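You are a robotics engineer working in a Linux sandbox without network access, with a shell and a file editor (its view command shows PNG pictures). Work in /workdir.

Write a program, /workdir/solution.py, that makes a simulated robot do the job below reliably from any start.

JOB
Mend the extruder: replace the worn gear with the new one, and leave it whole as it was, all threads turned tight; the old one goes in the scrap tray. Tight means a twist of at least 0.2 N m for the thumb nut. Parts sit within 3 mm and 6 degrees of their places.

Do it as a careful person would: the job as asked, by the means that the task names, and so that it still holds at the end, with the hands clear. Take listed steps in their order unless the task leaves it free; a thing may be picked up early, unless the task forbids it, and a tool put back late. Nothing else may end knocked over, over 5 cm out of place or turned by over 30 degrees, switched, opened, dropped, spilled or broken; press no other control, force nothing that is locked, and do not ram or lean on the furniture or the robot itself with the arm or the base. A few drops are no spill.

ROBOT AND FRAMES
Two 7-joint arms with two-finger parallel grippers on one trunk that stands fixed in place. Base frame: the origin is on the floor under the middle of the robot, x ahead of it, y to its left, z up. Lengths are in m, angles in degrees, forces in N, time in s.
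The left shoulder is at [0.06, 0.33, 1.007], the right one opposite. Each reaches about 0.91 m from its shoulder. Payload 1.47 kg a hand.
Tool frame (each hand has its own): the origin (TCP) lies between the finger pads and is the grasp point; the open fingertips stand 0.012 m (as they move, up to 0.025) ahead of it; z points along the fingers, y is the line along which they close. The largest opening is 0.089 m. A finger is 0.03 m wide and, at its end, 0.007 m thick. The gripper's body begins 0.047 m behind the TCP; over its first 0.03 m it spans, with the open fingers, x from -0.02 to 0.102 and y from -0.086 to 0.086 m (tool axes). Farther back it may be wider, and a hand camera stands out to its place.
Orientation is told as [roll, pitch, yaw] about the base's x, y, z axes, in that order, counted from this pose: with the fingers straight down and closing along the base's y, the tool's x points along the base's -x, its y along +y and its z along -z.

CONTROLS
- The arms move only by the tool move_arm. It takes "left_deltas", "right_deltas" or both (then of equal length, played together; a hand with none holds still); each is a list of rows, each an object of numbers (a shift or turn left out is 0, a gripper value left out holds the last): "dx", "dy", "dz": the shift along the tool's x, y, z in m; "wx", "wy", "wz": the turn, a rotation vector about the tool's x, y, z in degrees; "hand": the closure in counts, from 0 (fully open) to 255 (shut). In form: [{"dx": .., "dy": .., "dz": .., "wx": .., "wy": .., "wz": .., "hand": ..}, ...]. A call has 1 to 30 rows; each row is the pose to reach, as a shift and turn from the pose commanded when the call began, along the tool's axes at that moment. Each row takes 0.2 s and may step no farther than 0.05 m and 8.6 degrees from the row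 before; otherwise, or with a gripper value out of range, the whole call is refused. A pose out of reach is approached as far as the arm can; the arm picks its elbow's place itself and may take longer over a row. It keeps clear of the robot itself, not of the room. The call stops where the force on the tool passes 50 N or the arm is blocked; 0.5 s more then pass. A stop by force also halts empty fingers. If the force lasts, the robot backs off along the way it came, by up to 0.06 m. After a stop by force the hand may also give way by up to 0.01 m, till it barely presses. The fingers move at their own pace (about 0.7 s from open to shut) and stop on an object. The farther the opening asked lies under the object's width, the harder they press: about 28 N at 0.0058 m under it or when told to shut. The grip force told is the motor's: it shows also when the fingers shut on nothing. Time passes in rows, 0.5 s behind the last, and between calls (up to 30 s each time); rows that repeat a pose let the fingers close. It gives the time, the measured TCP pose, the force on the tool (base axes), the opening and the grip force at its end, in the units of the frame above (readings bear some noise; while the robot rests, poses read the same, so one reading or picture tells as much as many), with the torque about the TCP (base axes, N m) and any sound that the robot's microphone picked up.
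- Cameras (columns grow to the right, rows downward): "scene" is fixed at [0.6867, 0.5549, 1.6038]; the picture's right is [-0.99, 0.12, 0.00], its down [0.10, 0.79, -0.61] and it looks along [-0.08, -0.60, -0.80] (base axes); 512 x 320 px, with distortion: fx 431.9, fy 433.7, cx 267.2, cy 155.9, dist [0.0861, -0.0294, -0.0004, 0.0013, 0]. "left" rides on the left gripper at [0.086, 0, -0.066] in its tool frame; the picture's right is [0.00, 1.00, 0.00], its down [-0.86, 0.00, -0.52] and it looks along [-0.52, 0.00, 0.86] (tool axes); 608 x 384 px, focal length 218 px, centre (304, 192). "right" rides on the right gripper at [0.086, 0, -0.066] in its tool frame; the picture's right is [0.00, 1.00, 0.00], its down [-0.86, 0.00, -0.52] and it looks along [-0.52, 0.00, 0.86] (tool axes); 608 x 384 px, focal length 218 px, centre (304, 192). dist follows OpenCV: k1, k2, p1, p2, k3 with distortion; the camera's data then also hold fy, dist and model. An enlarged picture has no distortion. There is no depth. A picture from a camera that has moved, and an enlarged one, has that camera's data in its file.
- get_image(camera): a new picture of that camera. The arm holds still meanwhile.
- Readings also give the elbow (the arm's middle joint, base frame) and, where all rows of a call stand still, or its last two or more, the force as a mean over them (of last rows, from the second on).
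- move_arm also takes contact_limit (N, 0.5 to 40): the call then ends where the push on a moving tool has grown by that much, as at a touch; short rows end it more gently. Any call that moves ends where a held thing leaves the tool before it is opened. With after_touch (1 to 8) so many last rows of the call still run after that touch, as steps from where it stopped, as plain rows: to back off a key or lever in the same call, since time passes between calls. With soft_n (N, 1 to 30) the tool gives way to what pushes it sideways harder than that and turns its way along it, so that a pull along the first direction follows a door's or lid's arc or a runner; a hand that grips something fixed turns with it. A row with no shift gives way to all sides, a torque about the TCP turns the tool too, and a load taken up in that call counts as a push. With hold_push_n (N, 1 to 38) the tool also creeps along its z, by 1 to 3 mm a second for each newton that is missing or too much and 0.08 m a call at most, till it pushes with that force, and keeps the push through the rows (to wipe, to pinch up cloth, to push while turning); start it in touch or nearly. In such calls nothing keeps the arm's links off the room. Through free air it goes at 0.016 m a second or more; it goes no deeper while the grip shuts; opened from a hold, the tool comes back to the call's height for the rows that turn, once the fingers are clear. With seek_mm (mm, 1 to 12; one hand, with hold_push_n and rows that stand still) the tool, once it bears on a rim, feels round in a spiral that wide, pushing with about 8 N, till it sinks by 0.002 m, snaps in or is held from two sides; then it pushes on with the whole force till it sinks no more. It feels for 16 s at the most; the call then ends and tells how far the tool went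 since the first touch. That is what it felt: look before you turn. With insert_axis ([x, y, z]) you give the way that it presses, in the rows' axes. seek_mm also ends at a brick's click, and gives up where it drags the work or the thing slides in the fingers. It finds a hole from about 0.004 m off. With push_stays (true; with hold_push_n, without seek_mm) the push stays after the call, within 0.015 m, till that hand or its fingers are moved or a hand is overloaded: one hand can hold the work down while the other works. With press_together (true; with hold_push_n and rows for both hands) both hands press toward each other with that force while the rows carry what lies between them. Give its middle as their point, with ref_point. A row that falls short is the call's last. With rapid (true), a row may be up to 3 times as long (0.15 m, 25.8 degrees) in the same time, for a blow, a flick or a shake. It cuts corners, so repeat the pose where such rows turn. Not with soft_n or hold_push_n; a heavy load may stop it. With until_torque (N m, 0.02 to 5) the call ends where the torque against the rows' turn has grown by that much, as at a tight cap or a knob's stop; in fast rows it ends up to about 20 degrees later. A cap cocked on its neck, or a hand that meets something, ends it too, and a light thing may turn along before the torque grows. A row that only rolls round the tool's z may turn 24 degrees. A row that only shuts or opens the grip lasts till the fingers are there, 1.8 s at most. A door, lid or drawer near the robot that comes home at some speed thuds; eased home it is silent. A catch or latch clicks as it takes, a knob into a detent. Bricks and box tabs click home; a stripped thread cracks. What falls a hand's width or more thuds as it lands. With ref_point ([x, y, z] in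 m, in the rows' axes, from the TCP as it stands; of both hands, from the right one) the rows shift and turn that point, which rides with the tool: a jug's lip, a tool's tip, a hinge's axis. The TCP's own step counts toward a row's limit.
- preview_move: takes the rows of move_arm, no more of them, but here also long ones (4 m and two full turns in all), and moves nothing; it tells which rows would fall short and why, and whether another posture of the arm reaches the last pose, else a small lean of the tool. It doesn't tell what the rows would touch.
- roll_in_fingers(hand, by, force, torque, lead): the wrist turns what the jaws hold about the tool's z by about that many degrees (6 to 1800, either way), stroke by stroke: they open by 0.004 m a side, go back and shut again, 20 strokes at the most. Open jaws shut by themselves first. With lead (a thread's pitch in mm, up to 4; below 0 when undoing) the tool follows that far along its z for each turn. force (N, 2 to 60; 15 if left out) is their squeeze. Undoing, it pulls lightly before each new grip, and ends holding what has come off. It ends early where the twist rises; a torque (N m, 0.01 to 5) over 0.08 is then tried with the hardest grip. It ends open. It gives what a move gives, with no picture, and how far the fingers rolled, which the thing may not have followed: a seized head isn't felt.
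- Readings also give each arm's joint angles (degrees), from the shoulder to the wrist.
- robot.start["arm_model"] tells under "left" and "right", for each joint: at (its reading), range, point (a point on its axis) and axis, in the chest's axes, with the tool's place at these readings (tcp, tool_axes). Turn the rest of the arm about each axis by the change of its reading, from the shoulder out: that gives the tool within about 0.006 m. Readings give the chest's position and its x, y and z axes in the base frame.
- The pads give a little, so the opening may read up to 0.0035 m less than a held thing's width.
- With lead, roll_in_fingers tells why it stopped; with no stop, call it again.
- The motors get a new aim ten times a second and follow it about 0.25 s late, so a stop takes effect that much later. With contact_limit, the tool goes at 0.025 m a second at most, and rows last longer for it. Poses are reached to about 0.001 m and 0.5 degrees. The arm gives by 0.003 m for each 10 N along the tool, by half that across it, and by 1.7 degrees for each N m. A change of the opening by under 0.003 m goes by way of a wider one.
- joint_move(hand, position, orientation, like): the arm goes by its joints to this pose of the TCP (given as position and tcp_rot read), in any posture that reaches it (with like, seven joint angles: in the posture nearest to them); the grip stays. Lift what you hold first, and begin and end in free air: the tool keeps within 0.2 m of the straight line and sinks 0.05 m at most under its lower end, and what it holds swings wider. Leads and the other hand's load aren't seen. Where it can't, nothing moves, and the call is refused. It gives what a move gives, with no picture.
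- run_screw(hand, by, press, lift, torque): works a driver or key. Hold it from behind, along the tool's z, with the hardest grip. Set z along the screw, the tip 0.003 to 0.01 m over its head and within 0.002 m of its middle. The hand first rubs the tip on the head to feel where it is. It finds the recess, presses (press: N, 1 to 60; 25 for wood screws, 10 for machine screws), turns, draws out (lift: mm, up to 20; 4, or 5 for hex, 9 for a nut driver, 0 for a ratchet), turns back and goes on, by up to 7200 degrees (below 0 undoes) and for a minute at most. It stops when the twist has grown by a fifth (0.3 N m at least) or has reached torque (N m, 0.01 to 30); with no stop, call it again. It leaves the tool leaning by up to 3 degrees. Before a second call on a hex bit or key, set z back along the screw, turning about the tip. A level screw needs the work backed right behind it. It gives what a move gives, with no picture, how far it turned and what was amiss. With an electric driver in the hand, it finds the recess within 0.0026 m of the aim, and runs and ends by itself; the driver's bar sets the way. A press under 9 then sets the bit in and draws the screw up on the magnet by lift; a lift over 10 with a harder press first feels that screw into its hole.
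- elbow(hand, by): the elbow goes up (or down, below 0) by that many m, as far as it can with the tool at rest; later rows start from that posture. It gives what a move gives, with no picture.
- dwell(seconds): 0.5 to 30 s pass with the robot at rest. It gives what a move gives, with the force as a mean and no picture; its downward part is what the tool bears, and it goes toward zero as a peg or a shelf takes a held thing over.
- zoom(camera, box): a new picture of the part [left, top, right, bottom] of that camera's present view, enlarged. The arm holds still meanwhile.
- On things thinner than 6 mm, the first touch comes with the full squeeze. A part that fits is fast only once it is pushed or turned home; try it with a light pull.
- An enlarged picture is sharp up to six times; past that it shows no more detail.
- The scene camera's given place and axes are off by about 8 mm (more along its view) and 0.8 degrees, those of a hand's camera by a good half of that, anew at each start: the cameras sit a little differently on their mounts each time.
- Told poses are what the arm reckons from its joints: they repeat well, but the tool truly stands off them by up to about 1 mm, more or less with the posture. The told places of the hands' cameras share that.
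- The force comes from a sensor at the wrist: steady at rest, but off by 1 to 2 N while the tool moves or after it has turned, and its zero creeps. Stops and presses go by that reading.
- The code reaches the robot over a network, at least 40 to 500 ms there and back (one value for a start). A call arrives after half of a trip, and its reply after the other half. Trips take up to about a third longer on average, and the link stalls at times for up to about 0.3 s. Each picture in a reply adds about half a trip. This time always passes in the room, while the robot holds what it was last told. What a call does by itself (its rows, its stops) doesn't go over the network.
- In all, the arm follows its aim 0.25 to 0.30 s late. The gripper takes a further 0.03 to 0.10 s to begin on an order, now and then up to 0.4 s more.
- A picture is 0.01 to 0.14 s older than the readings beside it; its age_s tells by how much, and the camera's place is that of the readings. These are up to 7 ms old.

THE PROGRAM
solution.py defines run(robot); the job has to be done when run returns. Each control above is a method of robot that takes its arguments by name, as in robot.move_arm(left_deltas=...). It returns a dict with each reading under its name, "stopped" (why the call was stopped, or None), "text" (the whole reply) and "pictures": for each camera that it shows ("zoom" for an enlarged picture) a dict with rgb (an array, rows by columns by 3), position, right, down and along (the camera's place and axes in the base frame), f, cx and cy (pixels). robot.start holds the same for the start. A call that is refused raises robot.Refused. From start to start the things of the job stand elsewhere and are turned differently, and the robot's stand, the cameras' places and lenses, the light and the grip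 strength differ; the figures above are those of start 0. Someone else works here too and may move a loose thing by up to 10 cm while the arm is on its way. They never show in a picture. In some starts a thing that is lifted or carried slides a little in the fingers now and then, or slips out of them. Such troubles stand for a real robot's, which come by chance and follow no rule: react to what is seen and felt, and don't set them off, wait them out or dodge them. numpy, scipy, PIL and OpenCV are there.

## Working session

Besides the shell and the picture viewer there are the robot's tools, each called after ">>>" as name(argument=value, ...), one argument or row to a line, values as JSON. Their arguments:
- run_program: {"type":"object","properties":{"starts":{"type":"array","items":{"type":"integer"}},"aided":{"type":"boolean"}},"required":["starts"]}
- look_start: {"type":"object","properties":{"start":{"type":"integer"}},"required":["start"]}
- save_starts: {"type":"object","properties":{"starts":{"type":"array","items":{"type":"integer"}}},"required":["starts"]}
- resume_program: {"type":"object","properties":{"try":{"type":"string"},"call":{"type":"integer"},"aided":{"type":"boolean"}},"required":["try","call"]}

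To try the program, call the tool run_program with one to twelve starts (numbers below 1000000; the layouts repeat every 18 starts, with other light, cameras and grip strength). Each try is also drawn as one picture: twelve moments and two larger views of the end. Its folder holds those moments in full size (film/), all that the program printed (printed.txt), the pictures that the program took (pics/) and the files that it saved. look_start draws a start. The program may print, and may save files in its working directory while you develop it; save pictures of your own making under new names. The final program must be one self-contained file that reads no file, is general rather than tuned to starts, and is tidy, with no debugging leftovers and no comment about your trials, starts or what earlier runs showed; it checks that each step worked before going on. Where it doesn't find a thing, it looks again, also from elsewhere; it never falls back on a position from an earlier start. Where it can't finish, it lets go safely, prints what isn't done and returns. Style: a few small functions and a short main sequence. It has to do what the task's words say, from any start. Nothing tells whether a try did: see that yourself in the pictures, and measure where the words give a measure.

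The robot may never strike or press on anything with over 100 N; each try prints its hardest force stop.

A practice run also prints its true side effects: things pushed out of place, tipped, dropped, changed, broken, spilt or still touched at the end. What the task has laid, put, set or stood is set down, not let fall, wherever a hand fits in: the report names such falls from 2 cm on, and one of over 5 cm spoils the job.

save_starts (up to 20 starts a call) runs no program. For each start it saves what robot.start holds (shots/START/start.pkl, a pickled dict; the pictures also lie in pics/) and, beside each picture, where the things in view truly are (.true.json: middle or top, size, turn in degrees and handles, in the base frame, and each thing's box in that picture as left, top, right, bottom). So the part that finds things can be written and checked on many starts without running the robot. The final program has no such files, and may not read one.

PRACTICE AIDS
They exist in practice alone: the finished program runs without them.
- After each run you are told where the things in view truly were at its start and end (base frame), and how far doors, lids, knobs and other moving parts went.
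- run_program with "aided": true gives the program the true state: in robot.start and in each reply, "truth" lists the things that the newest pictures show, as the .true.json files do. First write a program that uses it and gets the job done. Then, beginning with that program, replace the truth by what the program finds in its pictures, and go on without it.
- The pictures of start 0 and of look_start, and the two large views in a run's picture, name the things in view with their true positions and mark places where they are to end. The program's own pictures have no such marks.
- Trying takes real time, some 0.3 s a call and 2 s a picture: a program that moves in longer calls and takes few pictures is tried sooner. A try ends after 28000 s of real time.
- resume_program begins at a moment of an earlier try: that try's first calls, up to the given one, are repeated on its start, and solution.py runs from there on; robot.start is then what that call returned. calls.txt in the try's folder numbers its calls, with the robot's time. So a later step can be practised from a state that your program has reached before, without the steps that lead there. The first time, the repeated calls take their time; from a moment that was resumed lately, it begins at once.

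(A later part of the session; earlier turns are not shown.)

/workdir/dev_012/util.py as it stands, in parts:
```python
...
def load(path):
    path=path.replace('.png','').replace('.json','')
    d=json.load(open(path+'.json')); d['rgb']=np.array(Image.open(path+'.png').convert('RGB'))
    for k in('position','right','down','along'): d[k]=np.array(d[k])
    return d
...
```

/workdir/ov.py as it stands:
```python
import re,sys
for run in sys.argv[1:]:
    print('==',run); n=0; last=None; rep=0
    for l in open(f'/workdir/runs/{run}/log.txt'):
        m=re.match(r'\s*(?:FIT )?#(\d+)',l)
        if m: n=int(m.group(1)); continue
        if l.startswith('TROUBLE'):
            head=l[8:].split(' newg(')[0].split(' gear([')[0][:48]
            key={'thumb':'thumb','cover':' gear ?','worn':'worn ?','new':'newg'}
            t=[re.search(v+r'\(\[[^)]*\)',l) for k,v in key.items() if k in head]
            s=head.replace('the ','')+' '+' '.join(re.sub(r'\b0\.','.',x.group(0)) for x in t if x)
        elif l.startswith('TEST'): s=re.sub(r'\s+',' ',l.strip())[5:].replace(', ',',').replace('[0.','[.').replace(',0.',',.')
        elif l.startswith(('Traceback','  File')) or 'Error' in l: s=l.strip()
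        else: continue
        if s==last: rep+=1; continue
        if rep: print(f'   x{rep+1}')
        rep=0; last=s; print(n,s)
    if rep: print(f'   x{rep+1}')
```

>>> run_program(
  starts=[0,1,2,4,5,9,10,12,13,14,16,17],
  aided=true,
)

```text
start 0: the program ran to its end; ended at 1246 s after 578 calls; force stops 0; side effects: none; picture: runs/014_start0/film.png
truly, at the start (base frame, m): new gear middle [0.71, 0.143, 0.75], turned 166.0 degrees; gear cover middle [0.677, 0.058, 0.826], turned -135.0 degrees; thumb nut middle [0.706, 0.063, 0.837], turned -135.0 degrees; worn gear middle [0.677, 0.058, 0.81], turned -135.0 degrees; scrap tray top [0.603, -0.059, 0.744], turned -135.0 degrees; scrap tray middle [0.603, -0.059, 0.749], turned -135.0 degrees
truly, at the end (base frame, m): new gear middle [0.679, 0.058, 0.81], turned -170.0 degrees; gear cover middle [0.678, 0.057, 0.826], turned 44.0 degrees; thumb nut middle [0.707, 0.063, 0.837], turned 13.0 degrees; worn gear middle [0.604, -0.056, 0.754], turned -153.0 degrees; scrap tray top [0.603, -0.059, 0.744], turned -135.0 degrees; extruder middle [0.678, 0.058, 0.788], turned -135.0 degrees; spares tray middle [0.746, 0.182, 0.745], turned -132.0 degrees; scrap tray middle [0.603, -0.059, 0.749], turned -135.0 degrees; extruder leaflet middle [0.909, -0.097, 0.873], turned -137.0 degrees; folded blue t-shirt middle [0.858, 0.345, 0.771], turned -134.0 degrees; folded blue t-shirt middle [0.867, 0.342, 0.75], turned -136.0 degrees
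Mishap: the cover has slipped out of the fingers.
TEST found cover [557.7 139.9 744.1] tilt 0 ([0.558, 0.138, 0.744], 130.0, 0)
The extruder is mended.
END t 1246.4 calls 578

start 1: the program ran to its end; ended at 934 s after 457 calls; force stops 0; side effects: none; picture: runs/014_start1/film.png
truly, at the start (base frame, m): new gear middle [0.721, 0.015, 0.75], turned 121.0 degrees; gear cover middle [0.571, 0.023, 0.826], turned -135.0 degrees; thumb nut middle [0.6, 0.028, 0.837], turned -135.0 degrees; worn gear middle [0.571, 0.023, 0.81], turned -135.0 degrees; scrap tray top [0.497, -0.094, 0.744], turned -135.0 degrees; scrap tray middle [0.497, -0.094, 0.749], turned -135.0 degrees; extruder middle [0.571, 0.023, 0.788], turned -135.0 degrees
truly, at the end (base frame, m): new gear middle [0.721, 0.015, 0.75], turned 121.0 degrees; gear cover middle [0.431, 0.06, 0.744], turned -141.0 degrees; thumb nut middle [0.507, 0.124, 0.747], turned -145.0 degrees; worn gear middle [0.571, 0.011, 0.816], turned -135.0 degrees; scrap tray top [0.497, -0.094, 0.744], turned -135.0 degrees; extruder middle [0.572, 0.023, 0.788], turned -135.0 degrees; scrap tray middle [0.497, -0.094, 0.749], turned -135.0 degrees; spares tray middle [0.688, 0.097, 0.745], turned -135.0 degrees; extruder leaflet middle [0.813, -0.103, 0.873], turned -141.0 degrees; folded blue t-shirt middle [0.752, 0.309, 0.771], turned -134.0 degrees; folded blue t-shirt middle [0.761, 0.306, 0.75], turned -136.0 degrees
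Mishap: the worn gear is nowhere to be seen.
Mishap: the worn gear is nowhere to be seen.
Not done: put the worn gear in the scrap tray, fit the new gear, fit the cover, screw the thumb nut on tight.
END t 933.8 calls 457

start 2: the program ran to its end; ended at 946 s after 437 calls; force stops 0; side effects: none; picture: runs/014_start2/film.png
truly, at the start (base frame, m): new gear middle [0.709, -0.049, 0.75], turned -84.0 degrees; gear cover middle [0.607, 0.058, 0.826], turned -135.0 degrees; thumb nut middle [0.636, 0.063, 0.837], turned -135.0 degrees; worn gear middle [0.607, 0.058, 0.81], turned -135.0 degrees; scrap tray top [0.532, -0.059, 0.744], turned -135.0 degrees; scrap tray middle [0.532, -0.059, 0.749], turned -135.0 degrees; extruder middle [0.607, 0.058, 0.788], turned -135.0 degrees; spares tray middle [0.723, 0.132, 0.745], turned -135.0 degrees; extruder leaflet middle [0.82, -0.147, 0.873], turned -136.0 degrees
truly, at the end (base frame, m): new gear middle [0.607, 0.058, 0.81], turned -156.0 degrees; gear cover middle [0.611, 0.048, 0.826], turned -114.0 degrees; thumb nut middle [0.636, 0.063, 0.837], turned 2.0 degrees; worn gear middle [0.532, -0.061, 0.754], turned 124.0 degrees; scrap tray top [0.531, -0.062, 0.744], turned -134.0 degrees; extruder middle [0.607, 0.058, 0.788], turned -135.0 degrees; spares tray middle [0.723, 0.132, 0.745], turned -135.0 degrees; scrap tray middle [0.531, -0.062, 0.749], turned -134.0 degrees; extruder leaflet middle [0.82, -0.147, 0.873], turned -136.0 degrees; folded blue t-shirt middle [0.787, 0.345, 0.771], turned -134.0 degrees
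Mishap: the thumb nut did not come to stand.
Mishap: the thumb nut did not come to stand.
The extruder is mended.
END t 946.3 calls 437

start 4: the program ran to its end; ended at 873 s after 400 calls; force stops 0; side effects: none; picture: runs/014_start4/film.png
truly, at the start (base frame, m): new gear middle [0.587, 0.177, 0.75], turned -71.0 degrees; gear cover middle [0.607, 0.058, 0.826], turned -135.0 degrees; thumb nut middle [0.636, 0.063, 0.837], turned -135.0 degrees; worn gear middle [0.607, 0.058, 0.81], turned -135.0 degrees; scrap tray top [0.532, -0.059, 0.744], turned -135.0 degrees; scrap tray middle [0.532, -0.059, 0.749], turned -135.0 degrees; extruder middle [0.607, 0.058, 0.788], turned -135.0 degrees; extruder leaflet middle [0.795, -0.082, 0.873], turned -128.0 degrees; folded blue t-shirt middle [0.787, 0.345, 0.771], turned -134.0 degrees; spares tray middle [0.723, 0.132, 0.745], turned -135.0 degrees
truly, at the end (base frame, m): new gear middle [0.61, 0.058, 0.81], turned -79.0 degrees; gear cover middle [0.61, 0.057, 0.826], turned -138.0 degrees; thumb nut middle [0.639, 0.061, 0.837], turned -136.0 degrees; worn gear middle [0.533, -0.059, 0.754], turned -158.0 degrees; scrap tray top [0.532, -0.059, 0.744], turned -135.0 degrees; extruder middle [0.61, 0.058, 0.788], turned -137.0 degrees; extruder leaflet middle [0.795, -0.082, 0.873], turned -128.0 degrees; spares tray middle [0.723, 0.132, 0.745], turned -135.0 degrees; scrap tray middle [0.532, -0.059, 0.749], turned -135.0 degrees; folded blue t-shirt middle [0.787, 0.345, 0.771], turned -134.0 degrees; folded blue t-shirt middle [0.796, 0.342, 0.75], turned -136.0 degrees
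Mishap: the thumb nut is not where it should be.
TEST found thumb nut [650.6 116.7 753.8] tilt 83 ([0.649, 0.114, 0.75], -29.0, 32)
The extruder is mended.
END t 873.2 calls 400

start 5: the program ran to its end; ended at 1518 s after 618 calls; force stops 0; side effects: none; picture: runs/014_start5/film.png
truly, at the start (base frame, m): new gear middle [0.671, 0.066, 0.754], turned 93.0 degrees; gear cover middle [0.642, -0.048, 0.826], turned -135.0 degrees; thumb nut middle [0.671, -0.043, 0.837], turned -135.0 degrees; worn gear middle [0.642, -0.048, 0.81], turned -135.0 degrees; scrap tray top [0.568, -0.165, 0.744], turned -135.0 degrees; scrap tray middle [0.568, -0.165, 0.749], turned -135.0 degrees; extruder middle [0.642, -0.048, 0.788], turned -135.0 degrees
truly, at the end (base frame, m): new gear middle [0.642, -0.048, 0.81], turned -138.0 degrees; gear cover middle [0.643, -0.048, 0.826], turned -135.0 degrees; thumb nut middle [0.671, -0.043, 0.837], turned -35.0 degrees; worn gear middle [0.57, -0.164, 0.754], turned -142.0 degrees; scrap tray top [0.568, -0.165, 0.744], turned -135.0 degrees; extruder middle [0.642, -0.048, 0.788], turned -135.0 degrees; spares tray middle [0.702, 0.074, 0.745], turned -116.0 degrees; extruder leaflet middle [0.864, -0.164, 0.873], turned -129.0 degrees; scrap tray middle [0.568, -0.165, 0.749], turned -135.0 degrees; folded blue t-shirt middle [0.822, 0.239, 0.771], turned -134.0 degrees; folded blue t-shirt middle [0.832, 0.236, 0.75], turned -136.0 degrees
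Mishap: the cover did not go down onto its seat.
Mishap: the cover did not go down onto its seat.
The extruder is mended.
END t 1517.4 calls 617

start 9: the program ran to its end; ended at 645 s after 337 calls; force stops 0; side effects: none; picture: runs/014_start9/film.png
truly, at the start (base frame, m): new gear middle [0.392, 0.019, 0.75], turned -80.0 degrees; gear cover middle [0.536, -0.013, 0.826], turned -135.0 degrees; thumb nut middle [0.565, -0.008, 0.837], turned -135.0 degrees; worn gear middle [0.536, -0.013, 0.81], turned -135.0 degrees; scrap tray top [0.462, -0.129, 0.744], turned -135.0 degrees; scrap tray middle [0.462, -0.129, 0.749], turned -135.0 degrees; extruder middle [0.536, -0.013, 0.788], turned -135.0 degrees; spares tray middle [0.653, 0.061, 0.745], turned -135.0 degrees; extruder leaflet middle [0.742, -0.148, 0.873], turned -141.0 degrees; folded blue t-shirt middle [0.716, 0.274, 0.771], turned -134.0 degrees; folded blue t-shirt middle [0.726, 0.271, 0.75], turned -136.0 degrees
truly, at the end (base frame, m): new gear middle [0.537, -0.013, 0.81], turned -40.0 degrees; gear cover middle [0.537, -0.012, 0.826], turned -135.0 degrees; thumb nut middle [0.566, -0.008, 0.837], turned -134.0 degrees; worn gear middle [0.462, -0.128, 0.754], turned -102.0 degrees; scrap tray top [0.461, -0.13, 0.744], turned -135.0 degrees; extruder middle [0.537, -0.013, 0.788], turned -135.0 degrees; spares tray middle [0.653, 0.061, 0.745], turned -135.0 degrees; extruder leaflet middle [0.742, -0.148, 0.873], turned -141.0 degrees; scrap tray middle [0.461, -0.13, 0.749], turned -135.0 degrees; folded blue t-shirt middle [0.716, 0.274, 0.771], turned -134.0 degrees; folded blue t-shirt middle [0.726, 0.271, 0.75], turned -136.0 degrees
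Mishap: the thumb nut has slipped out of the fingers.
TEST found thumb nut [565.5  -7.9 842.7] tilt 0 ([0.565, -0.008, 0.842], -4.0, 0)
The extruder is mended.
END t 644.8 calls 337

start 10: the program ran to its end; ended at 1138 s after 550 calls; force stops 0; side effects: none; picture: runs/014_start10/film.png
truly, at the start (base frame, m): new gear middle [0.532, 0.074, 0.75], turned -103.0 degrees; gear cover middle [0.438, 0.07, 0.826], turned -90.0 degrees; thumb nut middle [0.455, 0.094, 0.837], turned -90.0 degrees; worn gear middle [0.438, 0.07, 0.81], turned -90.0 degrees; scrap tray top [0.468, -0.065, 0.744], turned -90.0 degrees; scrap tray middle [0.468, -0.065, 0.749], turned -90.0 degrees; extruder middle [0.438, 0.07, 0.788], turned -90.0 degrees; spares tray middle [0.468, 0.205, 0.745], turned -90.0 degrees; extruder leaflet middle [0.727, 0.096, 0.873], turned -86.0 degrees; folded blue t-shirt middle [0.362, 0.4, 0.771], turned -89.0 degrees; folded blue t-shirt middle [0.371, 0.405, 0.75], turned -91.0 degrees
truly, at the end (base frame, m): new gear middle [0.769, 0.345, 0.75], turned -140.0 degrees; gear cover middle [0.383, -0.051, 0.754], turned -17.0 degrees; thumb nut middle [0.427, 0.036, 0.761], turned 149.0 degrees; worn gear middle [0.465, -0.065, 0.754], turned -99.0 degrees; scrap tray top [0.468, -0.065, 0.744], turned -90.0 degrees; extruder middle [0.438, 0.07, 0.788], turned -90.0 degrees; scrap tray middle [0.468, -0.065, 0.749], turned -90.0 degrees; spares tray middle [0.468, 0.205, 0.745], turned -90.0 degrees; extruder leaflet middle [0.804, 0.127, 0.873], turned -90.0 degrees; folded blue t-shirt middle [0.362, 0.4, 0.771], turned -89.0 degrees; folded blue t-shirt middle [0.371, 0.405, 0.75], turned -91.0 degrees
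Mishap: the new gear is nowhere to be seen.
Mishap: the new gear is nowhere to be seen.
Not done: fit the new gear, fit the cover, screw the thumb nut on tight.
END t 1138.0 calls 539

start 12: the program ran to its end; ended at 1008 s after 526 calls; force stops 0; side effects: none; picture: runs/014_start12/film.png
truly, at the start (base frame, m): new gear middle [0.427, 0.138, 0.754], turned 90.0 degrees; gear cover middle [0.488, 0.02, 0.826], turned -90.0 degrees; thumb nut middle [0.505, 0.044, 0.837], turned -90.0 degrees; worn gear middle [0.488, 0.02, 0.81], turned -90.0 degrees; scrap tray top [0.518, -0.115, 0.744], turned -90.0 degrees; spares tray middle [0.452, 0.156, 0.745], turned -81.0 degrees; folded blue t-shirt middle [0.412, 0.35, 0.771], turned -89.0 degrees; extruder middle [0.488, 0.02, 0.788], turned -90.0 degrees; folded blue t-shirt middle [0.421, 0.355, 0.75], turned -91.0 degrees; extruder leaflet middle [0.743, 0.077, 0.873], turned -103.0 degrees; scrap tray middle [0.518, -0.115, 0.749], turned -90.0 degrees
truly, at the end (base frame, m): new gear middle [0.489, 0.021, 0.81], turned 55.0 degrees; gear cover middle [0.489, 0.021, 0.826], turned -90.0 degrees; thumb nut middle [0.505, 0.044, 0.837], turned -50.0 degrees; worn gear middle [0.52, -0.113, 0.754], turned -90.0 degrees; scrap tray top [0.518, -0.115, 0.744], turned -90.0 degrees; extruder middle [0.488, 0.02, 0.788], turned -90.0 degrees; spares tray middle [0.456, 0.161, 0.745], turned -81.0 degrees; extruder leaflet middle [0.743, 0.077, 0.873], turned -103.0 degrees; scrap tray middle [0.518, -0.115, 0.749], turned -90.0 degrees; folded blue t-shirt middle [0.412, 0.35, 0.771], turned -89.0 degrees; folded blue t-shirt middle [0.421, 0.355, 0.75], turned -91.0 degrees
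Mishap: the thumb nut has slipped out of the fingers.
TEST found thumb nut [425.7 -29.3 753.1] tilt 90 ([0.426, -0.031, 0.753], -26.0, 90)
The extruder is mended.
END t 1008.1 calls 523

start 13: the program ran to its end; ended at 666 s after 306 calls; force stops 0; side effects: none; picture: runs/014_start13/film.png
truly, at the start (base frame, m): new gear middle [0.581, 0.157, 0.754], turned 149.0 degrees; gear cover middle [0.536, -0.013, 0.826], turned -135.0 degrees; thumb nut middle [0.565, -0.008, 0.837], turned -135.0 degrees; worn gear middle [0.536, -0.013, 0.81], turned -135.0 degrees; scrap tray top [0.462, -0.129, 0.744], turned -135.0 degrees; scrap tray middle [0.462, -0.129, 0.749], turned -135.0 degrees; extruder middle [0.536, -0.013, 0.788], turned -135.0 degrees; spares tray middle [0.603, 0.13, 0.745], turned -139.0 degrees
truly, at the end (base frame, m): new gear middle [0.537, -0.011, 0.81], turned 163.0 degrees; gear cover middle [0.537, -0.012, 0.826], turned -134.0 degrees; thumb nut middle [0.565, -0.006, 0.837], turned -39.0 degrees; worn gear middle [0.461, -0.13, 0.754], turned -159.0 degrees; scrap tray top [0.462, -0.129, 0.744], turned -135.0 degrees; extruder middle [0.537, -0.011, 0.788], turned -134.0 degrees; extruder leaflet middle [0.745, -0.154, 0.873], turned -146.0 degrees; spares tray middle [0.603, 0.13, 0.745], turned -139.0 degrees; scrap tray middle [0.462, -0.129, 0.749], turned -135.0 degrees; folded blue t-shirt middle [0.716, 0.274, 0.771], turned -134.0 degrees; folded blue t-shirt middle [0.725, 0.271, 0.75], turned -136.0 degrees
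Mishap: the cover has slipped out of the fingers.
TEST found cover [532.4  -9.7 824.5] tilt 1 ([0.536, -0.012, 0.826], -134.0, 0)
The extruder is mended.
END t 665.5 calls 306

start 14: the program ran to its end; ended at 769 s after 414 calls; force stops 0; side effects: none; picture: runs/014_start14/film.png
truly, at the start (base frame, m): new gear middle [0.732, -0.023, 0.75], turned -3.0 degrees; gear cover middle [0.536, -0.084, 0.826], turned -135.0 degrees; thumb nut middle [0.565, -0.079, 0.837], turned -135.0 degrees; worn gear middle [0.536, -0.084, 0.81], turned -135.0 degrees; scrap tray top [0.462, -0.2, 0.744], turned -135.0 degrees; scrap tray middle [0.462, -0.2, 0.749], turned -135.0 degrees; extruder middle [0.536, -0.084, 0.788], turned -135.0 degrees; spares tray middle [0.653, -0.009, 0.745], turned -135.0 degrees
truly, at the end (base frame, m): new gear middle [0.537, -0.084, 0.81], turned 29.0 degrees; gear cover middle [0.537, -0.083, 0.826], turned -135.0 degrees; thumb nut middle [0.566, -0.079, 0.837], turned 144.0 degrees; worn gear middle [0.473, -0.182, 0.754], turned -155.0 degrees; scrap tray top [0.462, -0.2, 0.744], turned -135.0 degrees; extruder middle [0.537, -0.084, 0.788], turned -135.0 degrees; spares tray middle [0.653, -0.009, 0.745], turned -135.0 degrees; extruder leaflet middle [0.774, -0.17, 0.873], turned -137.0 degrees; scrap tray middle [0.462, -0.2, 0.749], turned -135.0 degrees; folded blue t-shirt middle [0.716, 0.203, 0.771], turned -134.0 degrees; folded blue t-shirt middle [0.726, 0.2, 0.75], turned -136.0 degrees
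Mishap: the cover has slipped out of the fingers.
TEST found cover [496.9 118.  744.5] tilt 0 ([0.497, 0.119, 0.744], -106.0, 0)
The extruder is mended.
END t 768.8 calls 414

start 16: the program ran to its end; ended at 650 s after 342 calls; force stops 0; side effects: none; picture: runs/014_start16/film.png
truly, at the start (base frame, m): new gear middle [0.666, 0.021, 0.754], turned -130.0 degrees; gear cover middle [0.536, -0.013, 0.826], turned -135.0 degrees; thumb nut middle [0.565, -0.008, 0.837], turned -135.0 degrees; worn gear middle [0.536, -0.013, 0.81], turned -135.0 degrees; scrap tray top [0.462, -0.129, 0.744], turned -135.0 degrees; scrap tray middle [0.462, -0.129, 0.749], turned -135.0 degrees; extruder middle [0.536, -0.013, 0.788], turned -135.0 degrees; extruder leaflet middle [0.754, -0.168, 0.873], turned -130.0 degrees; spares tray middle [0.65, 0.061, 0.745], turned -145.0 degrees; folded blue t-shirt middle [0.716, 0.274, 0.771], turned -134.0 degrees; folded blue t-shirt middle [0.726, 0.271, 0.75], turned -136.0 degrees
truly, at the end (base frame, m): new gear middle [0.537, -0.013, 0.81], turned 64.0 degrees; gear cover middle [0.537, -0.013, 0.826], turned -134.0 degrees; thumb nut middle [0.566, -0.007, 0.837], turned 174.0 degrees; worn gear middle [0.461, -0.129, 0.754], turned -158.0 degrees; scrap tray top [0.462, -0.129, 0.744], turned -135.0 degrees; extruder middle [0.537, -0.012, 0.788], turned -134.0 degrees; spares tray middle [0.65, 0.061, 0.745], turned -145.0 degrees; extruder leaflet middle [0.754, -0.168, 0.873], turned -130.0 degrees; scrap tray middle [0.462, -0.129, 0.749], turned -135.0 degrees; folded blue t-shirt middle [0.716, 0.274, 0.771], turned -134.0 degrees; folded blue t-shirt middle [0.726, 0.271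, 0.75], turned -136.0 degrees
Mishap: the cover has slipped out of the fingers.
TEST found cover [536.4 -10.9 825.7] tilt 1 ([0.537, -0.012, 0.826], -134.0, 0)
The extruder is mended.
END t 649.7 calls 342

start 17: the program ran to its end; ended at 574 s after 300 calls; force stops 0; side effects: none; picture: runs/014_start17/film.png
truly, at the start (base frame, m): new gear middle [0.617, 0.16, 0.75], turned -20.0 degrees; gear cover middle [0.571, 0.023, 0.826], turned -135.0 degrees; thumb nut middle [0.6, 0.027, 0.837], turned -135.0 degrees; worn gear middle [0.571, 0.023, 0.81], turned -135.0 degrees; scrap tray top [0.497, -0.094, 0.744], turned -135.0 degrees; extruder middle [0.571, 0.023, 0.788], turned -135.0 degrees; scrap tray middle [0.497, -0.094, 0.749], turned -135.0 degrees; spares tray middle [0.688, 0.097, 0.745], turned -135.0 degrees; folded blue t-shirt middle [0.752, 0.309, 0.771], turned -134.0 degrees; folded blue t-shirt middle [0.761, 0.306, 0.75], turned -136.0 degrees; extruder leaflet middle [0.764, -0.145, 0.873], turned -119.0 degrees
truly, at the end (base frame, m): new gear middle [0.572, 0.022, 0.81], turned -20.0 degrees; gear cover middle [0.572, 0.023, 0.826], turned -135.0 degrees; thumb nut middle [0.601, 0.028, 0.837], turned -26.0 degrees; worn gear middle [0.497, -0.094, 0.754], turned -145.0 degrees; scrap tray top [0.497, -0.094, 0.744], turned -135.0 degrees; extruder middle [0.572, 0.023, 0.788], turned -135.0 degrees; spares tray middle [0.688, 0.097, 0.745], turned -135.0 degrees; extruder leaflet middle [0.764, -0.145, 0.873], turned -119.0 degrees; scrap tray middle [0.497, -0.094, 0.749], turned -135.0 degrees; folded blue t-shirt middle [0.752, 0.309, 0.771], turned -134.0 degrees; folded blue t-shirt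 middle [0.761, 0.306, 0.75], turned -136.0 degrees
Mishap: the cover is not where it should be.
TEST found cover [480.3 164.9 743.1] tilt 0 ([0.481, 0.165, 0.744], -118.0, 0)
The extruder is mended.
END t 574.0 calls 300
```

```bash
cd /workdir; python3 ov.py 014_start2 014_start1 014_start10 | cut -c1-140
```

```text
== 014_start2
13 found new gear [706.7 -46.5 750.4] tilt 2 ([.709,-0.049,.75],-84.0,0)
98 drop cover near [603.4 72.7 873.7]
101 cover has slipped out of fingers  gear([.607,.058,.826],-135.0,0)
110 found cover [605.5 59.1 826.4] tilt 2 ([.607,.058,.826],-135.0,0)
140 drop worn gear near [583.4 24.2 871.2]
143 worn gear has slipped out of fingers worn([.571,-.028,.75],132.0,95)
153 found worn gear [569.7 -26.1 750.1] tilt 94 ([.571,-0.028,.75],132.0,95)
165 fingers did not close on worn gear worn([.571,-.026,.75],136.0,90)
178 fingers did not close on worn gear worn([.571,-.025,.75],136.0,90)
199 found worn gear [574.5 -27.6 750. ] tilt 94 ([.576,-0.029,.75],134.0,95)
221 new gear is not where it should be newg([.732,.012,.75],-83.0,0)
227 found new gear [730.9 12.7 750.3] tilt 0 ([.732,.012,.75],-83.0,0)
243 drop new gear near [608.5 61.2 854.7]
246 new gear has slipped out of fingers newg([.607,.058,.81],-150.0,0)
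253 found new gear [606.7 58.3 809.2] tilt 0 ([.607,.058,.81],-150.0,0)
304 drop thumb nut near [552.3 96.1 840.4]
306 thumb nut has slipped out of fingers thumb([.622,.211,.752],42.0,90)
312 found thumb nut [620.9 210.5 750.8] tilt 89 ([.622,.211,.752],42.0,90)
323 hand did not get there (stopped in row 13 (l 
329 thumb nut did not come to stand thumb([.5,.115,.756],-33.0,10)
335 thumb nut did not come to stand thumb([.484,.059,.756],-10.0,10)
== 014_start1
13 found new gear [720.6 14.7 750.4] tilt 1 ([.721,.015,.75],121.0,0)
79 drop thumb nut near [593. 36.9 880.8]
82 thumb nut has slipped out of fingers thumb([.59,.041,.838],-141.0,50)
91 found thumb nut [591.5 41.4 836.2] tilt 50 ([.59,.041,.838],-141.0,50)
100 thumb nut has slipped out of fingers thumb([.566,.078,.761],-146.0,0)
107 found thumb nut [565.5 76.5 763.2] tilt 1 ([.566,.078,.761],-146.0,0)
156 drop worn gear near [557. -0.9 876.9]
159 worn gear has slipped out of fingers worn([.571,.011,.816],-135.0,41)
201 worn gear is nowhere to be seen worn([.571,.011,.816],-135.0,41)
   x7
== 014_start10
14 found new gear [532. 73.5 750.1] tilt 1 ([.532,.074,.75],-103.0,0)
105 flipping cover
149 righting cover ([.294,.088,.744],-30.0,180)
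155 found cover [425.6 73.7 838.8] tilt 28 ([.294,.088,.744],-30.0,180)
158 cover is not where it should be  gear([.294,.088,.744],-30.0,180)
164 found cover [296.5 86.1 743.9] tilt 180 ([.294,.088,.744],-30.0,180)
195 a move was cut short (out of reach) 
200 cover is not where it should be  gear([.382,-.05,.754],-17.0,165)
200 righted cover ([.382,-0.05,.754],-17.0,165)
200 flipping thumb nut
214 a move was cut short (out of reach) 
222 thumb nut is not where it should be thumb([.427,.036,.761],149.0,0)
230 found thumb nut [435.6 26.8 752.7] tilt 92 ([.427,.036,.761],149.0,0)
234 thumb nut is not where it should be thumb([.427,.036,.761],149.0,0)
234 righting thumb nut ([.427,.036,.761],149.0,0)
245 found thumb nut [848.7 215.7 752.9] tilt 90 ([.427,.036,.761],149.0,0)
249 hand did not get there (stopped in row 4 (le 
254 hand did not get there (stopped in row 3 (le 
   x3
264 righted thumb nut ([.427,.036,.761],149.0,0)
264 flipping new gear
278 new gear did not come to stand newg([.362,-.02,.763],109.0,80)
287 righting new gear ([.546,.022,.942],53.0,80)
291 new gear did not come to stand newg([.361,-.021,.763],109.0,80)
300 righted new gear ([.546,.026,.941],53.0,80)
311 a move was cut short (out of reach) 
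340 new gear is not where it should be newg([.769,.345,.75],-140.0,95)
356 found new gear [442.8 26.1 786.7] tilt 92 ([.769,.345,.75],-140.0,95)
360 new gear is not where it should be newg([.769,.345,.75],-140.0,95)
392 new gear is nowhere to be seen newg([.769,.345,.75],-140.0,95)
   x2
432 found new gear [423.7 31.1 758.2] tilt 94 ([.769,.345,.75],-140.0,95)
436 new gear is not where it should be newg([.769,.345,.75],-140.0,95)
468 found new gear [428.1 30.4 759.7] tilt 96 ([.769,.345,.75],-140.0,95)
472 new gear is not where it should be newg([.769,.345,.75],-140.0,95)
505 new gear is nowhere to be seen newg([.769,.345,.75],-140.0,95)
   x2
```

```bash
cd /workdir; ./lg.sh 014_start2 312 500 | cut -c1-150 | awk 'NR<=62 || /cover/ || /twist/' | head -100
```

```text
#312 nut find .93 at [620.8 211.6 749.4] yaw -46.2 lean 89.2 intool [-145.1 -48.4 238.4] true ([.622,.211,.752],42.0,90)
TEST found thumb nut [620.9 210.5 750.8] tilt 89 ([.622,.211,.752],42.0,90)
#313 travel<hoverp[605.5 59.6 989. ] r[0 0 103] gap88.9
#314 travel<hoverp[588.5 246.9 890. ] r[0 45 133] gap39.2
#315 travel<hover p[590 247 798] r[0 45 133] gap39.2
#316 nut sight .92 at [620.9 211.6 751. ] yaw -47.7 lean 90.2 intool [.6 1.3 66.6] true ([.622,.211,.752],42.0,90)
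#317 approach<take p[597 238 785] r[0 45 132] gap39.2
#318 approach<take p[610 225 767] r[0 45 132] F[0 1 2] gap39.2
#319 grip<close_onp[609.5 224.7 768. ] r[0 45 132] F[0 0 2] gap24.1
#320 lift<lift p[605 231 774] r[0 45 132] gap24.1
#321 nut sight_held .87 at [616.9 217.7 757.4] yaw -47.5 lean 90.1 intool [1.1 -.3 24.1] true ([.617,.216,.758],42.0,90)
#322 travel<set_downp[597.3 133.7 846.6] r[-1 -35 132] gap24.1
#323 travel<set_dow p[582 151 811] r[0 -34 132] F[2 -1 0] gap24.1 STOP row 13 : touch
TROUBLE the hand did not get there (stopped in row 13 (left hand): the force on 
#324 back_off<attem p[599 133 847] r[0 -35 133] F[0 0 -1] gap24.1
#325 travel<set_downp[526.7 79.3 840.1] r[0 -36 124] gap24.1
#326 travel<set_dow p[506 106 792] r[0 -36 124] F[0 0 -1] gap24.1
#328 nut sight_held .95 at [498.7 118.1 769.8] yaw -16.0 lean 9.4 intool [.8 -. 24.5] true ([.499,.117,.771],-33.0,9)
#329 set_down<lay_a p[508 105 776] r[0 -35 124] gap24.1 STOP row 6 : touch
TROUBLE the thumb nut did not come to stand
#330 back_off<attem p[520 87 811] r[0 -36 125] F[-6 4 1] gap24.1
#331 travel<set_downp[527.7 30.9 857.4] r[0 -35 148] gap24.1
#332 travel<set_dow p[495 52 793] r[0 -35 148] gap24.1
#334 nut sight_held .94 at [483.3 59.9 771.8] yaw 16.7 lean 9.9 intool [1.1 -. 24.3] true ([.483,.058,.773],-10.0,10)
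#335 set_down<lay_a p[495 54 776] r[0 -35 148] F[-4 -2 4] gap24.1 STOP row 6 : touch
TROUBLE the thumb nut did not come to stand
#336 back_off<attem p[516 39 813] r[0 -35 148] gap24.1
#337 travel<set_downp[534. 158.8 792.3] r[0 -35 -141] gap24.1
#339 nut sight_held .95 at [524. 152.2 771.1] yaw 78.9 lean 10.0 intool [1. -. 24.3] true ([.524,.15,.772],62.0,10)
#340 set_down<lay_a p[534 159 776] r[0 -35 -141] gap24.1
#341 lower<set_down p[534 159 769] r[0 -35 -141] gap24.1 STOP row 4 : touch
#342 grip<let_gop[534. 159.1 768.9] r[0 -35 -141] gap39.2
#343 rise<let_gop[534.1 159.5 799.1] r[0 -35 -141] gap39.2
#344 nut sight 1.00 at [525.2 153. 746.1] yaw 90.5 lean .1 intool [20.5 .1 49.3] true ([.525,.151,.747],62.0,0)
#345 travel<hoverp[534.2 160.4 888.9] r[0 -35 -141] gap39.2
#346 travel<hoverp[541.6 167. 889.4] r[0 -20 -139] gap39.2
#347 travel<hover p[541 166 810] r[0 -20 -139] gap39.2
#348 nut sight 1.00 at [525.4 153.1 746.4] yaw 91.5 lean .1 intool [2.3 .2 66. ] true ([.525,.151,.747],62.0,0)
#349 approach<take p[526 152 794] r[0 0 -138] gap39.2
#350 approach<take p[526 152 768] r[0 0 -138] gap39.2
#351 grip<close_onp[525.6 152. 768.2] r[0 0 -138] gap24.1
#352 lift<lift p[526 152 778] r[0 0 -138] gap24.1
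#353 nut sight_held .95 at [525.3 152.6 756.2] yaw 95.3 lean .4 intool [-.3 -. 21.4] true ([.526,.151,.757],64.0,0)
#354 travel<line_upp[634.8 64.4 887.4] r[0 0 -68] gap24.1
#355 travel<line_up p[635 64 882] r[0 0 -69] gap24.1
#356 extruder sight_extruder .77 at [606.6 59.4 798.1] yaw -134.6 lean .0 intool [5.7 -27.4 82.8] true ([.607,.058,.788],-135.0,0)
#357 nut sight_held .96 at [634.5 64.2 859.3] yaw 165.4 lean .2 intool [-.5 . 21.6] true ([.635,.062,.86],134.0,0)
#358 line_up<start_ p[636 64 867] r[0 0 -68] gap24.1
#359 extruder sight_extruder .77 at [606.6 59.2 798.1] yaw -134.5 lean .0 intool [5.4 -28.4 68.8] true ([.607,.058,.788],-135.0,0)
#360 nut sight_held .96 at [635.2 64.3 845.3] yaw 165.6 lean .1 intool [-.5 .1 21.6] true ([.636,.063,.846],134.0,0)
#361 lower<start_nu p[636 64 864] r[0 0 -69] gap24.1 STOP row 3 : touch
#362 rise<start_nutp[636.2 64.3 863.6] r[0 0 -69] F[-1 0 2] gap24.1
#363 start_nut<screw_on_p[636.2 63.8 862.7] r[0 0 111] F[0 2 3] gap24.1
#364 start_nut<screw_on_p[635.8 63.9 862.3] r[0 0 29] F[0 3 3] gap24.1
#365 rise<start_nutp[635.8 63.9 862.3] r[0 0 29] F[2 2 0] gap24.1
#366 on_thread<start_nut p[636 64 862] r[0 0 29] F[1 1 1] gap24.1 STOP row 6 : touch
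#367 on_thread<start_nutp[635.8 63.9 862.3] r[0 0 29] F[2 2 -2] gap24.1
#368 grip<regrip_nutp[635.5 63.1 863.3] r[0 -1 29] gap39.2
#369 roll<regrip_nutp[635.8 62.4 863.4] r[0 0 -70] gap39.2
#370 nut sight .93 at [635.5 64.6 840.7] yaw -98.5 lean .0 intool [.6 .5 22. ] true ([.636,.063,.842],-129.0,0)
#371 regrip_nut<tighten_p[635.9 63.3 862. ] r[0 0 -70] gap39.2
#372 grip<close_onp[636.4 63.5 861.5] r[0 0 -70] F[1 0 0] gap24.8
#415 rise<twist_homep[636.6 63.8 857.2] r[0 0 -69] F[-2 1 5] gap24.8
#417 rise<twist_homep[636.6 63.5 856.4] r[0 0 -69] F[-3 1 6] gap24.8
```

```bash
cd /workdir; ./lg.sh 014_start2 160 166 | cut -c1-150; echo; ./lg.sh 014_start10 186 234 | cut -c1-170 | grep -v "^#.* cover find"; echo;  ./lg.sh 014_start10 270 340 | cut -c1-150
```

```text
#160 travel<hover p[572 -28 820] r[0 0 136] gap31.8
#161 worn sight .72 at [572.1 -27.2 750.5] yaw 46.1 lean 94.0 intool [-.2 -.8 68.3] true ([.571,-.028,.75],132.0,95)
#162 approach<take p[572 -28 801] r[0 0 136] gap31.8
#163 approach<take p[572 -27 776] r[0 0 136] gap31.8
#164 grip<close_onp[572.4 -27.5 776.1] r[0 0 136] gap22.7
#165 grip<close_onp[572.4 -27.5 776.1] r[0 0 136] gap32.5
TROUBLE the fingers did not close on the worn gear
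#166 grip<back_offp[572.4 -27.5 776.2] r[0 0 136] gap44.4

#186 approach<take p[530 14 784] r[0 45 178] gap66.0
#187 approach<take p[547 13 766] r[0 45 178] gap66.0
#188 grip<close_onp[547.1 13. 766.3] r[0 45 178] gap52.1
#189 lift<lift p[535 13 779] r[0 45 178] gap52.1
#190 cover sight_held .88 at [564.7 12.5 754.8] yaw -1.8 lean 178.0 intool [3.7 -.2 36.8] true ([.563,.011,.757],-2.0,180)
#191 travel<set_downp[436.2 -60.5 845.9] r[0 -20 163] F[-1 1 0] gap52.1 !OOR row 15 (row 15: joint 1 at its end (1 is at the shoulder); short by .004 m and 2.0 degrees)
#192 travel<set_downp[437.9 -59.5 859.8] r[0 -20 163] F[-1 1 0] gap52.1 !OOR row 1 (row 1: joint 1 at its end (1 is at the shoulder); short by .01 m and .0 degrees)
#193 back_off<attem p[441 -59 868] r[0 -20 163] gap52.1 !OOR row 3 (row 3: joint 1 at its end (1 is at the shoulder); short by .006 m and .0 degrees)
#194 grip<let_gop[441.4 -58.9 868.4] r[0 -20 163] gap66.5
#195 rise<let_gop[441.9 -57.8 882.2] r[0 -20 163] gap66.5 !OOR row 2 (row 2: joint 1 at its end (1 is at the shoulder); short by .006 m and .0 degrees)
TROUBLE a move was cut short (out of reach)
#196 grip<back_offp[441.9 -57.8 882.2] r[0 -20 163] gap78.5
#197 back_off<attem p[446 -57 892] r[0 -20 164] gap78.5 !OOR row 3 (row 3: joint 1 at its end (1 is at the shoulder); short by .005 m and 1.0 degrees)
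#198 travel<hoverp[446.2 -56.7 892. ] r[0 -20 164] gap78.5
#199 travel<hoverp[419.8 -51.9 921.4] r[0 0 163] F[0 -1 0] gap66.5
#200 cover sight .47 at [426.9 -50.4 820.8] yaw -12.1 lean 88.8 intool [4.4 -3.5 99.5] true ([.382,-.05,.754],-17.0,165)
TROUBLE the cover is not where it should be
TEST righted cover ([.382,-.05,.754],-17.0,165)
TEST flipping thumb nut
#201 travel<hoverp[419.8 -52.2 920.6] r[0 0 163] gap66.5
#202 travel<hoverp[306.2 4.8 890. ] r[0 45 164] F[0 -1 0] gap39.1
#203 travel<hover p[306 5 800] r[0 45 163] gap39.1
#204 nut sight 1.00 at [349.4 -8.6 745.6] yaw -116.7 lean 173.0 intool [-7.3 .6 68.4] true ([.346,-.009,.747],-117.0,0)
#205 approach<take p[318 -5 785] r[0 45 173] gap39.1
#206 approach<take p[335 -7 768] r[0 45 173] gap39.1
#207 grip<close_onp[335.3 -6.7 767.9] r[0 45 173] F[0 0 1] gap24.5
#208 lift<lift p[329 -6 774] r[0 45 173] gap24.5
#209 nut sight_held .92 at [341.9 -7.6 753.4] yaw -117.1 lean 176.4 intool [-6.1 -. 22.9] true ([.34,-.008,.754],-117.0,0)
#210 travel<set_downp[511.7 -8.5 813.1] r[0 -17 118] F[0 1 0] gap24.5 !OOR row 20 (row 20: joint 1 at its end (1 is at the shoulder); short by .015 m and 7.0 degrees)
#211 travel<set_downp[511.9 -7.3 837.6] r[0 -17 119] F[0 1 0] gap24.5 !OOR row 2 (row 2: joint 1 at its end (1 is at the shoulder); short by .025 m and .0 degrees)
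#212 back_off<attem p[513 -7 842] r[0 -17 119] gap24.5 !OOR row 2 (row 2: joint 1 at its end (1 is at the shoulder); short by .006 m and .0 degrees)
#213 grip<let_gop[513.4 -6.6 841.8] r[0 -17 119] gap39.1
#214 rise<let_gop[514.7 -5.7 853.4] r[0 -17 119] gap39.1 !OOR row 2 (row 2: joint 1 at its end (1 is at the shoulder); short by .009 m and .0 degrees)
TROUBLE a move was cut short (out of reach)
#215 grip<back_offp[514.8 -5.7 853.4] r[0 -17 119] gap51.1
#216 back_off<attem p[516 -5 858] r[0 -17 119] gap51.1 !OOR row 2 (row 2: joint 1 at its end (1 is at the shoulder); short by .006 m and .0 degrees)
#217 travel<hoverp[516.9 -3.7 868.2] r[0 -17 120] gap51.1 !OOR row 1 (row 1: joint 1 at its end (1 is at the shoulder); short by .021 m and .0 degrees)
#218 travel<hoverp[517.8 -2.8 879. ] r[0 -16 120] gap51.1 !OOR row 1 (row 1: joint 1 at its end (1 is at the shoulder); short by .02 m and .0 degrees)
#219 unfold<travelp[509.7 2.3 959.9] r[0 0 120] gap51.1
#220 travel<hoverp[508.9 2.4 889. ] r[0 0 120] gap39.1
#221 travel<hover p[509 3 885] r[0 0 120] gap39.1
#222 nut sight .29 at [505. -6.2 822.8] yaw 177.5 lean 84.3 intool [4.8 8.8 61.7] true ([.427,.036,.761],149.0,0)
TROUBLE the thumb nut is not where it should be
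#223 grip<back_offp[509.2 2.5 885.3] r[0 0 120] gap51.1
#224 back_off<attem p[509 3 930] r[0 0 120] gap51.1
#225 travel<overviewsp[508.9 2.8 929.5] r[0 0 120] gap51.1
#226 travel<overviewsp[438.2 72.5 990. ] r[0 0 -164] gap88.8
#229 nut find .62 at [436. 43.5 787.3] yaw -.7 lean 141.9 intool [-11.7 25.1 202.1] true ([.427,.036,.761],149.0,0)
#230 nut find .66 at [435.2 26.5 751.4] yaw 174.3 lean 92.2 intool [-17.4 41.1 238.1] true ([.427,.036,.761],149.0,0)
TEST found thumb nut [435.6 26.8 752.7] tilt 92 ([.427,.036,.761],149.0,0)
#231 travel<hoverp[438.3 72. 989.9] r[0 0 -164] gap88.8
#232 travel<hoverp[434.2 14.7 890. ] r[0 0 90] gap39.6
#233 travel<hover p[434 15 820] r[0 0 90] gap39.6
#234 nut sight .41 at [429.3 36.7 749.1] yaw -179.7 lean 177.7 intool [-22.5 5.9 70. ] true ([.427,.036,.761],149.0,0)
TROUBLE the thumb nut is not where it should be
TEST righting thumb nut ([.427,.036,.761],149.0,0)

#270 approach<take p[533 90 770] r[0 -35 -90] gap31.9
#271 grip<close_onp[533.4 89.8 770.6] r[0 -35 -90] gap18.5
#272 lift<lift p[533 102 789] r[0 -35 -90] gap18.5
#273 gear sight_held .67 at [533.8 88.1 767.8] yaw .0 lean 179.6 intool [-.8 -.2 24.7] true ([.532,.087,.768],-102.0,0)
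#274 travel<set_downp[354.3 -10.2 795.9] r[0 42 166] F[1 -1 -1] gap18.5
#275 travel<set_downp[347.1 -14.9 796. ] r[0 45 161] F[1 -1 -1] gap18.5
#277 gear sight_held .59 at [364.2 -20. 777.5] yaw -107.9 lean 99.4 intool [-.5 -.3 24.4] true ([.362,-.02,.777],109.0,80)
#278 set_down<lay_a p[347 -15 782] r[0 45 161] gap18.5 STOP row 7 : touch
TROUBLE the new gear did not come to stand
#279 back_off<attem p[317 -4 813] r[0 45 161] F[0 0 -1] gap18.5
#280 travel<set_downp[535.4 72.7 827.4] r[0 45 103] gap18.5
#281 travel<set_downp[536.4 73.3 959.5] r[0 45 103] gap18.5
#282 back_off<attem p[530 103 991] r[0 45 103] gap18.5
#283 travel<set_downp[543.7 39.4 793.3] r[0 45 103] gap18.5
#284 travel<set_downp[544.2 40.1 959.9] r[0 45 103] gap18.5
#285 back_off<attem p[537 70 991] r[0 45 103] F[0 0 -1] gap18.5
#286 travel<set_downp[543.4 39.3 794.1] r[0 45 103] gap18.5
#287 travel<set_downp[543.2 39.8 959.3] r[0 45 103] gap18.5
TEST righting new gear ([.546,.022,.942],53.0,80)
#288 travel<set_downp[347.2 -14.5 793.3] r[0 45 160] gap18.0
#290 gear sight_held .55 at [365.5 -20.6 774.7] yaw -120.0 lean 90.8 intool [.4 . 25.7] true ([.363,-.021,.776],109.0,80)
#291 set_down<lay_a p[346 -15 781] r[0 45 160] gap18.0 STOP row 6 : touch
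TROUBLE the new gear did not come to stand
#292 back_off<attem p[316 -4 812] r[0 45 160] F[0 0 -1] gap18.0
#293 travel<set_downp[535.1 76.6 826. ] r[1 45 103] gap18.0
#294 travel<set_downp[535.6 76.9 959. ] r[0 45 104] gap18.0
#295 back_off<attem p[528 107 990] r[0 45 103] gap18.0
#296 travel<set_downp[543. 42.8 791.8] r[0 45 104] gap18.0
#297 travel<set_downp[543.2 44.4 959.3] r[0 45 104] F[0 0 -1] gap18.0
#298 back_off<attem p[537 75 990] r[0 45 104] F[0 0 -1] gap18.0
#299 travel<set_downp[543.1 42.3 792.1] r[0 45 104] gap18.0
#300 travel<set_downp[543.2 43.7 959. ] r[0 45 104] gap18.0
TEST righted new gear ([.546,.026,.941],53.0,80)
#301 travel<overviewsp[512.4 53.1 967.2] r[0 33 77] gap18.0 !OOR row 7 (row 7: joint 1,5 at its end (1 is at the shoulder); short by .005 m and 7.0 de
#302 travel<overviewsp[512.6 53.2 967.2] r[0 33 77] gap18.0
#303 back_off<attem p[518 77 1004] r[0 33 77] F[0 0 -1] gap18.0
#304 travel<overviewsp[513.5 77.7 1003.2] r[0 32 74] F[0 0 -1] gap18.0 !OOR row 2 (row 2: joint 1,5 at its end (1 is at the shoulder); short by .002 m
#305 travel<overviewsp[513.7 77.9 1003.2] r[0 32 74] F[0 0 -1] gap18.0
#306 back_off<attem p[519 101 1040] r[0 32 74] gap18.0
#307 travel<overviewsp[519.2 101.3 1039.9] r[0 32 74] gap18.0 !OOR row 2 (row 2: joint 1,5 at its end (1 is at the shoulder); short by .007 m and 6.0 
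#308 travel<overviewsp[519.2 101.3 1039.9] r[0 32 74] gap18.0
#309 back_off<attem p[521 115 1060] r[-1 33 74] gap18.0 !OOR row 6 (row 6: joint 1,5 at its end (1 is at the shoulder); short by .006 m and .0 degrees
#310 grip<let_gop[520.7 114.9 1059.4] r[-1 33 74] gap31.9 !heard: thud,thud
#311 rise<let_gop[519.4 115.7 1068.6] r[-1 33 74] gap31.9 !OOR row 2 (row 2: joint 1,5 at its end (1 is at the shoulder); short by .011 m and .0 degre
TROUBLE a move was cut short (out of reach)
#312 grip<back_offp[519.4 115.8 1068.6] r[-1 33 74] gap43.9
#313 back_off<attem p[520 125 1080] r[-1 33 74] gap43.9 !OOR row 4 (row 4: joint 1,5 at its end (1 is at the shoulder); short by .006 m and .0 degrees
#314 travel<overviewsp[519.7 124.8 1080.2] r[-1 33 74] gap43.9
#315 travel<overviewsp[516.7 123.3 1078.2] r[-1 32 72] gap88.3 !OOR row 2 (row 2: joint 1,5 at its end (1 is at the shoulder); short by .007 m and 5.0
#316 travel<overviewsp[516.7 123.4 1078.5] r[-1 32 72] gap88.3
#317 unfold<travelp[440.4 71.4 990.1] r[0 0 6] F[0 1 0] gap88.3
#318 travel<overviewsp[439.4 72. 990.1] r[0 0 6] F[0 1 0] gap88.3
#320 travel<hoverp[439.5 72.1 990. ] r[0 0 6] F[0 1 0] gap88.3
#321 travel<hoverp[438.7 71.8 890.3] r[0 0 70] F[0 1 0] gap32.4
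#322 travel<hover p[439 72 880] r[0 0 70] gap32.4
#323 extruder sight_extruder .86 at [440.1 69.7 799.7] yaw -90.1 lean .0 intool [1.4 -.8 79.7] true ([.438,.07,.788],-90.0,0)
#324 worn sight .72 at [440.1 69.8 810. ] yaw -90.1 lean .0 intool [1.5 -.6 69.6] true ([.438,.07,.81],-90.0,0)
#325 approach<take p[439 70 862] r[0 0 70] gap32.4
#326 approach<take p[439 70 837] r[0 0 70] gap32.4
#327 grip<close_onp[439.2 70.5 836.9] r[0 0 70] gap17.5
#328 lift<lift p[439 70 859] r[0 0 70] F[0 0 -1] gap17.5
#329 worn sight_held .77 at [440.1 70.3 832.2] yaw -90.1 lean .5 intool [-.4 -.1 26.2] true ([.438,.07,.832],-90.0,0)
#330 travel<set_downp[467. -65.1 804.5] r[0 0 61] gap17.5
#332 worn sight_held .78 at [466.9 -64.4 777.9] yaw -99.0 lean .1 intool [-.4 -.1 26.1] true ([.465,-.064,.778],-99.0,0)
#333 set_down<scrap p[466 -64 789] r[0 0 61] gap17.5
#334 lower<set_down p[467 -65 781] r[0 0 61] gap17.5 STOP row 5 : touch
#335 grip<let_gop[466.5 -64.6 781. ] r[0 0 61] gap31.7
#336 rise<let_gop[466.2 -64.9 810.7] r[0 0 61] gap31.7
#337 worn sight .83 at [467.5 -64.8 754. ] yaw -99.0 lean .4 intool [-.4 -.2 56.2] true ([.465,-.065,.754],-99.0,0)
#338 travel<hoverp[466. -64.4 889.9] r[0 0 61] gap31.7
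#339 travel<hoverp[516.4 96.4 1101.4] r[0 0 74] gap31.7
#340 gear sight .12 at [515. 88.4 1044. ] yaw -164.4 lean 96.8 intool [8.3 .4 58.1] true ([.769,.345,.75],-140.0,95)
TROUBLE the new gear is not where it should be
```

```bash
cd /workdir; python3 - <<'EOF'
import pickle,numpy as np
np.set_printoptions(precision=3,suppress=True,linewidth=150)
st=pickle.load(open('shots/0/start.pkl','rb'))
for k,v in st['arm_model']['left'].items(): print(k,np.array(v).tolist())
print(st['arm_model']['right']['range'])
EOF
cat kin.py | head -60; sed -n 190,192p runs/014_start10/calls.txt | cut -c1-300; grep -n "Mishap" runs/014_start10/log.txt | cut -c1-200 | sort -k2 | uniq -f1 -c | head -20
```

```text
at [68.35, -33.95, -37.15, 116.62, -19.73, 91.49, -144.37]
range [[-175.0, 175.0], [-116.0, 118.0], [-175.0, 175.0], [-3.0, 181.0], [-175.0, 175.0], [-95.0, 178.0], [-175.0, 175.0]]
point [[0.06, 0.33, 0.0], [0.06, 0.33, 0.0], [-0.0004, 0.4821, 0.243], [0.0419, 0.4615, 0.2664], [0.3338, 0.2843, 0.3484], [0.3338, 0.2843, 0.3484], [0.3956, 0.24, 0.2514]]
axis [[0.0, 0.0, -1.0], [0.9294, 0.369, 0.0], [0.2061, -0.5191, -0.8295], [0.556, 0.7597, -0.3373], [-0.8122, 0.5828, -0.0263], [0.583, 0.8125, 0.0002], [-0.0004, 0.0, 1.0]]
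slides [False, False, False, False, False, False, False]
tcp [0.3956, 0.24, 0.1016]
tool_axes [[-1.0, 0.0006, -0.0004], [0.0006, 1.0, 0.0], [0.0004, 0.0, -1.0]]
[[-175.0, 175.0], [-116.0, 118.0], [-175.0, 175.0], [-3.0, 181.0], [-175.0, 175.0], [-95.0, 178.0], [-175.0, 175.0]]
import pickle,numpy as np
from scipy.spatial.transform import Rotation as Rot
from scipy.optimize import least_squares
DOWN=np.diag([-1.,1,-1])
def rot(rpy): return Rot.from_euler('xyz',rpy,degrees=True).as_matrix()@DOWN
d=pickle.load(open('shots/0/start.pkl','rb'))
def fk(side,q):
    m=d['arm_model'][side]; R=np.eye(3); t=np.zeros(3); el=None
    for i in range(7):
        Ri=Rot.from_rotvec(np.array(m['axis'][i])*(q[i]-m['at'][i]),degrees=True).as_matrix(); p=np.array(m['point'][i])
        if i==3: el=R@p+t
        t=t+R@(p-Ri@p); R=R@Ri
    return R@m['tcp']+t+[0,0,1.007], R@np.array(m['tool_axes']).T, el+[0,0,1.007]
def ik(side,p,R,q0):
    def f(q):
        P,Q,_=fk(side,q); return np.r_[(P-p)*1000,Rot.from_matrix(Q@R.T).as_rotvec(degrees=True),q[2]*.1]
    r=least_squares(f,q0); return r.x.round(1),round(r.cost,2),fk(side,r.x)[2].round(3)
if __name__=='__main__':
  for side,sg in (('left',1),('right',-1)):
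    for p in ([0.4,0.2,1.05],[0.55,0.0,0.95],[0.706,0.063,0.85],[0.44,0.07,0.85],[0.35,0.07,0.76]):
      for yaw in (0,90,180):
        print(side,p,yaw,*ik(side,np.array(p)*[1,sg,1],rot([0,0,yaw*sg]),[30,30,0,90,0,90,yaw-150]))
190 451.9 s zoom
191 457.0 s move_arm
192 457.8 s move_arm
      3 308:Mishap: a move was cut short (out of reach).
     11 303:Mishap: it found no way there; nothing moved.
      2 249:Mishap: the cover is not where it should be.
      3 498:Mishap: the hand did not get there (stopped in row 3 (left hand): the force on the tool changed by as much as was asked; the commanded pose now lies on the row's line, as far along as the tool got
      1 491:Mishap: the hand did not get there (stopped in row 4 (left hand): the force on the tool changed by as much as was asked; the commanded pose now lies on the row's line, as far along as the tool got
      2 530:Mishap: the new gear did not come to stand.
      4 614:Mishap: the new gear is not where it should be.
      4 1077:Mishap: the new gear is nowhere to be seen.
      2 379:Mishap: the thumb nut is not where it should be.
```

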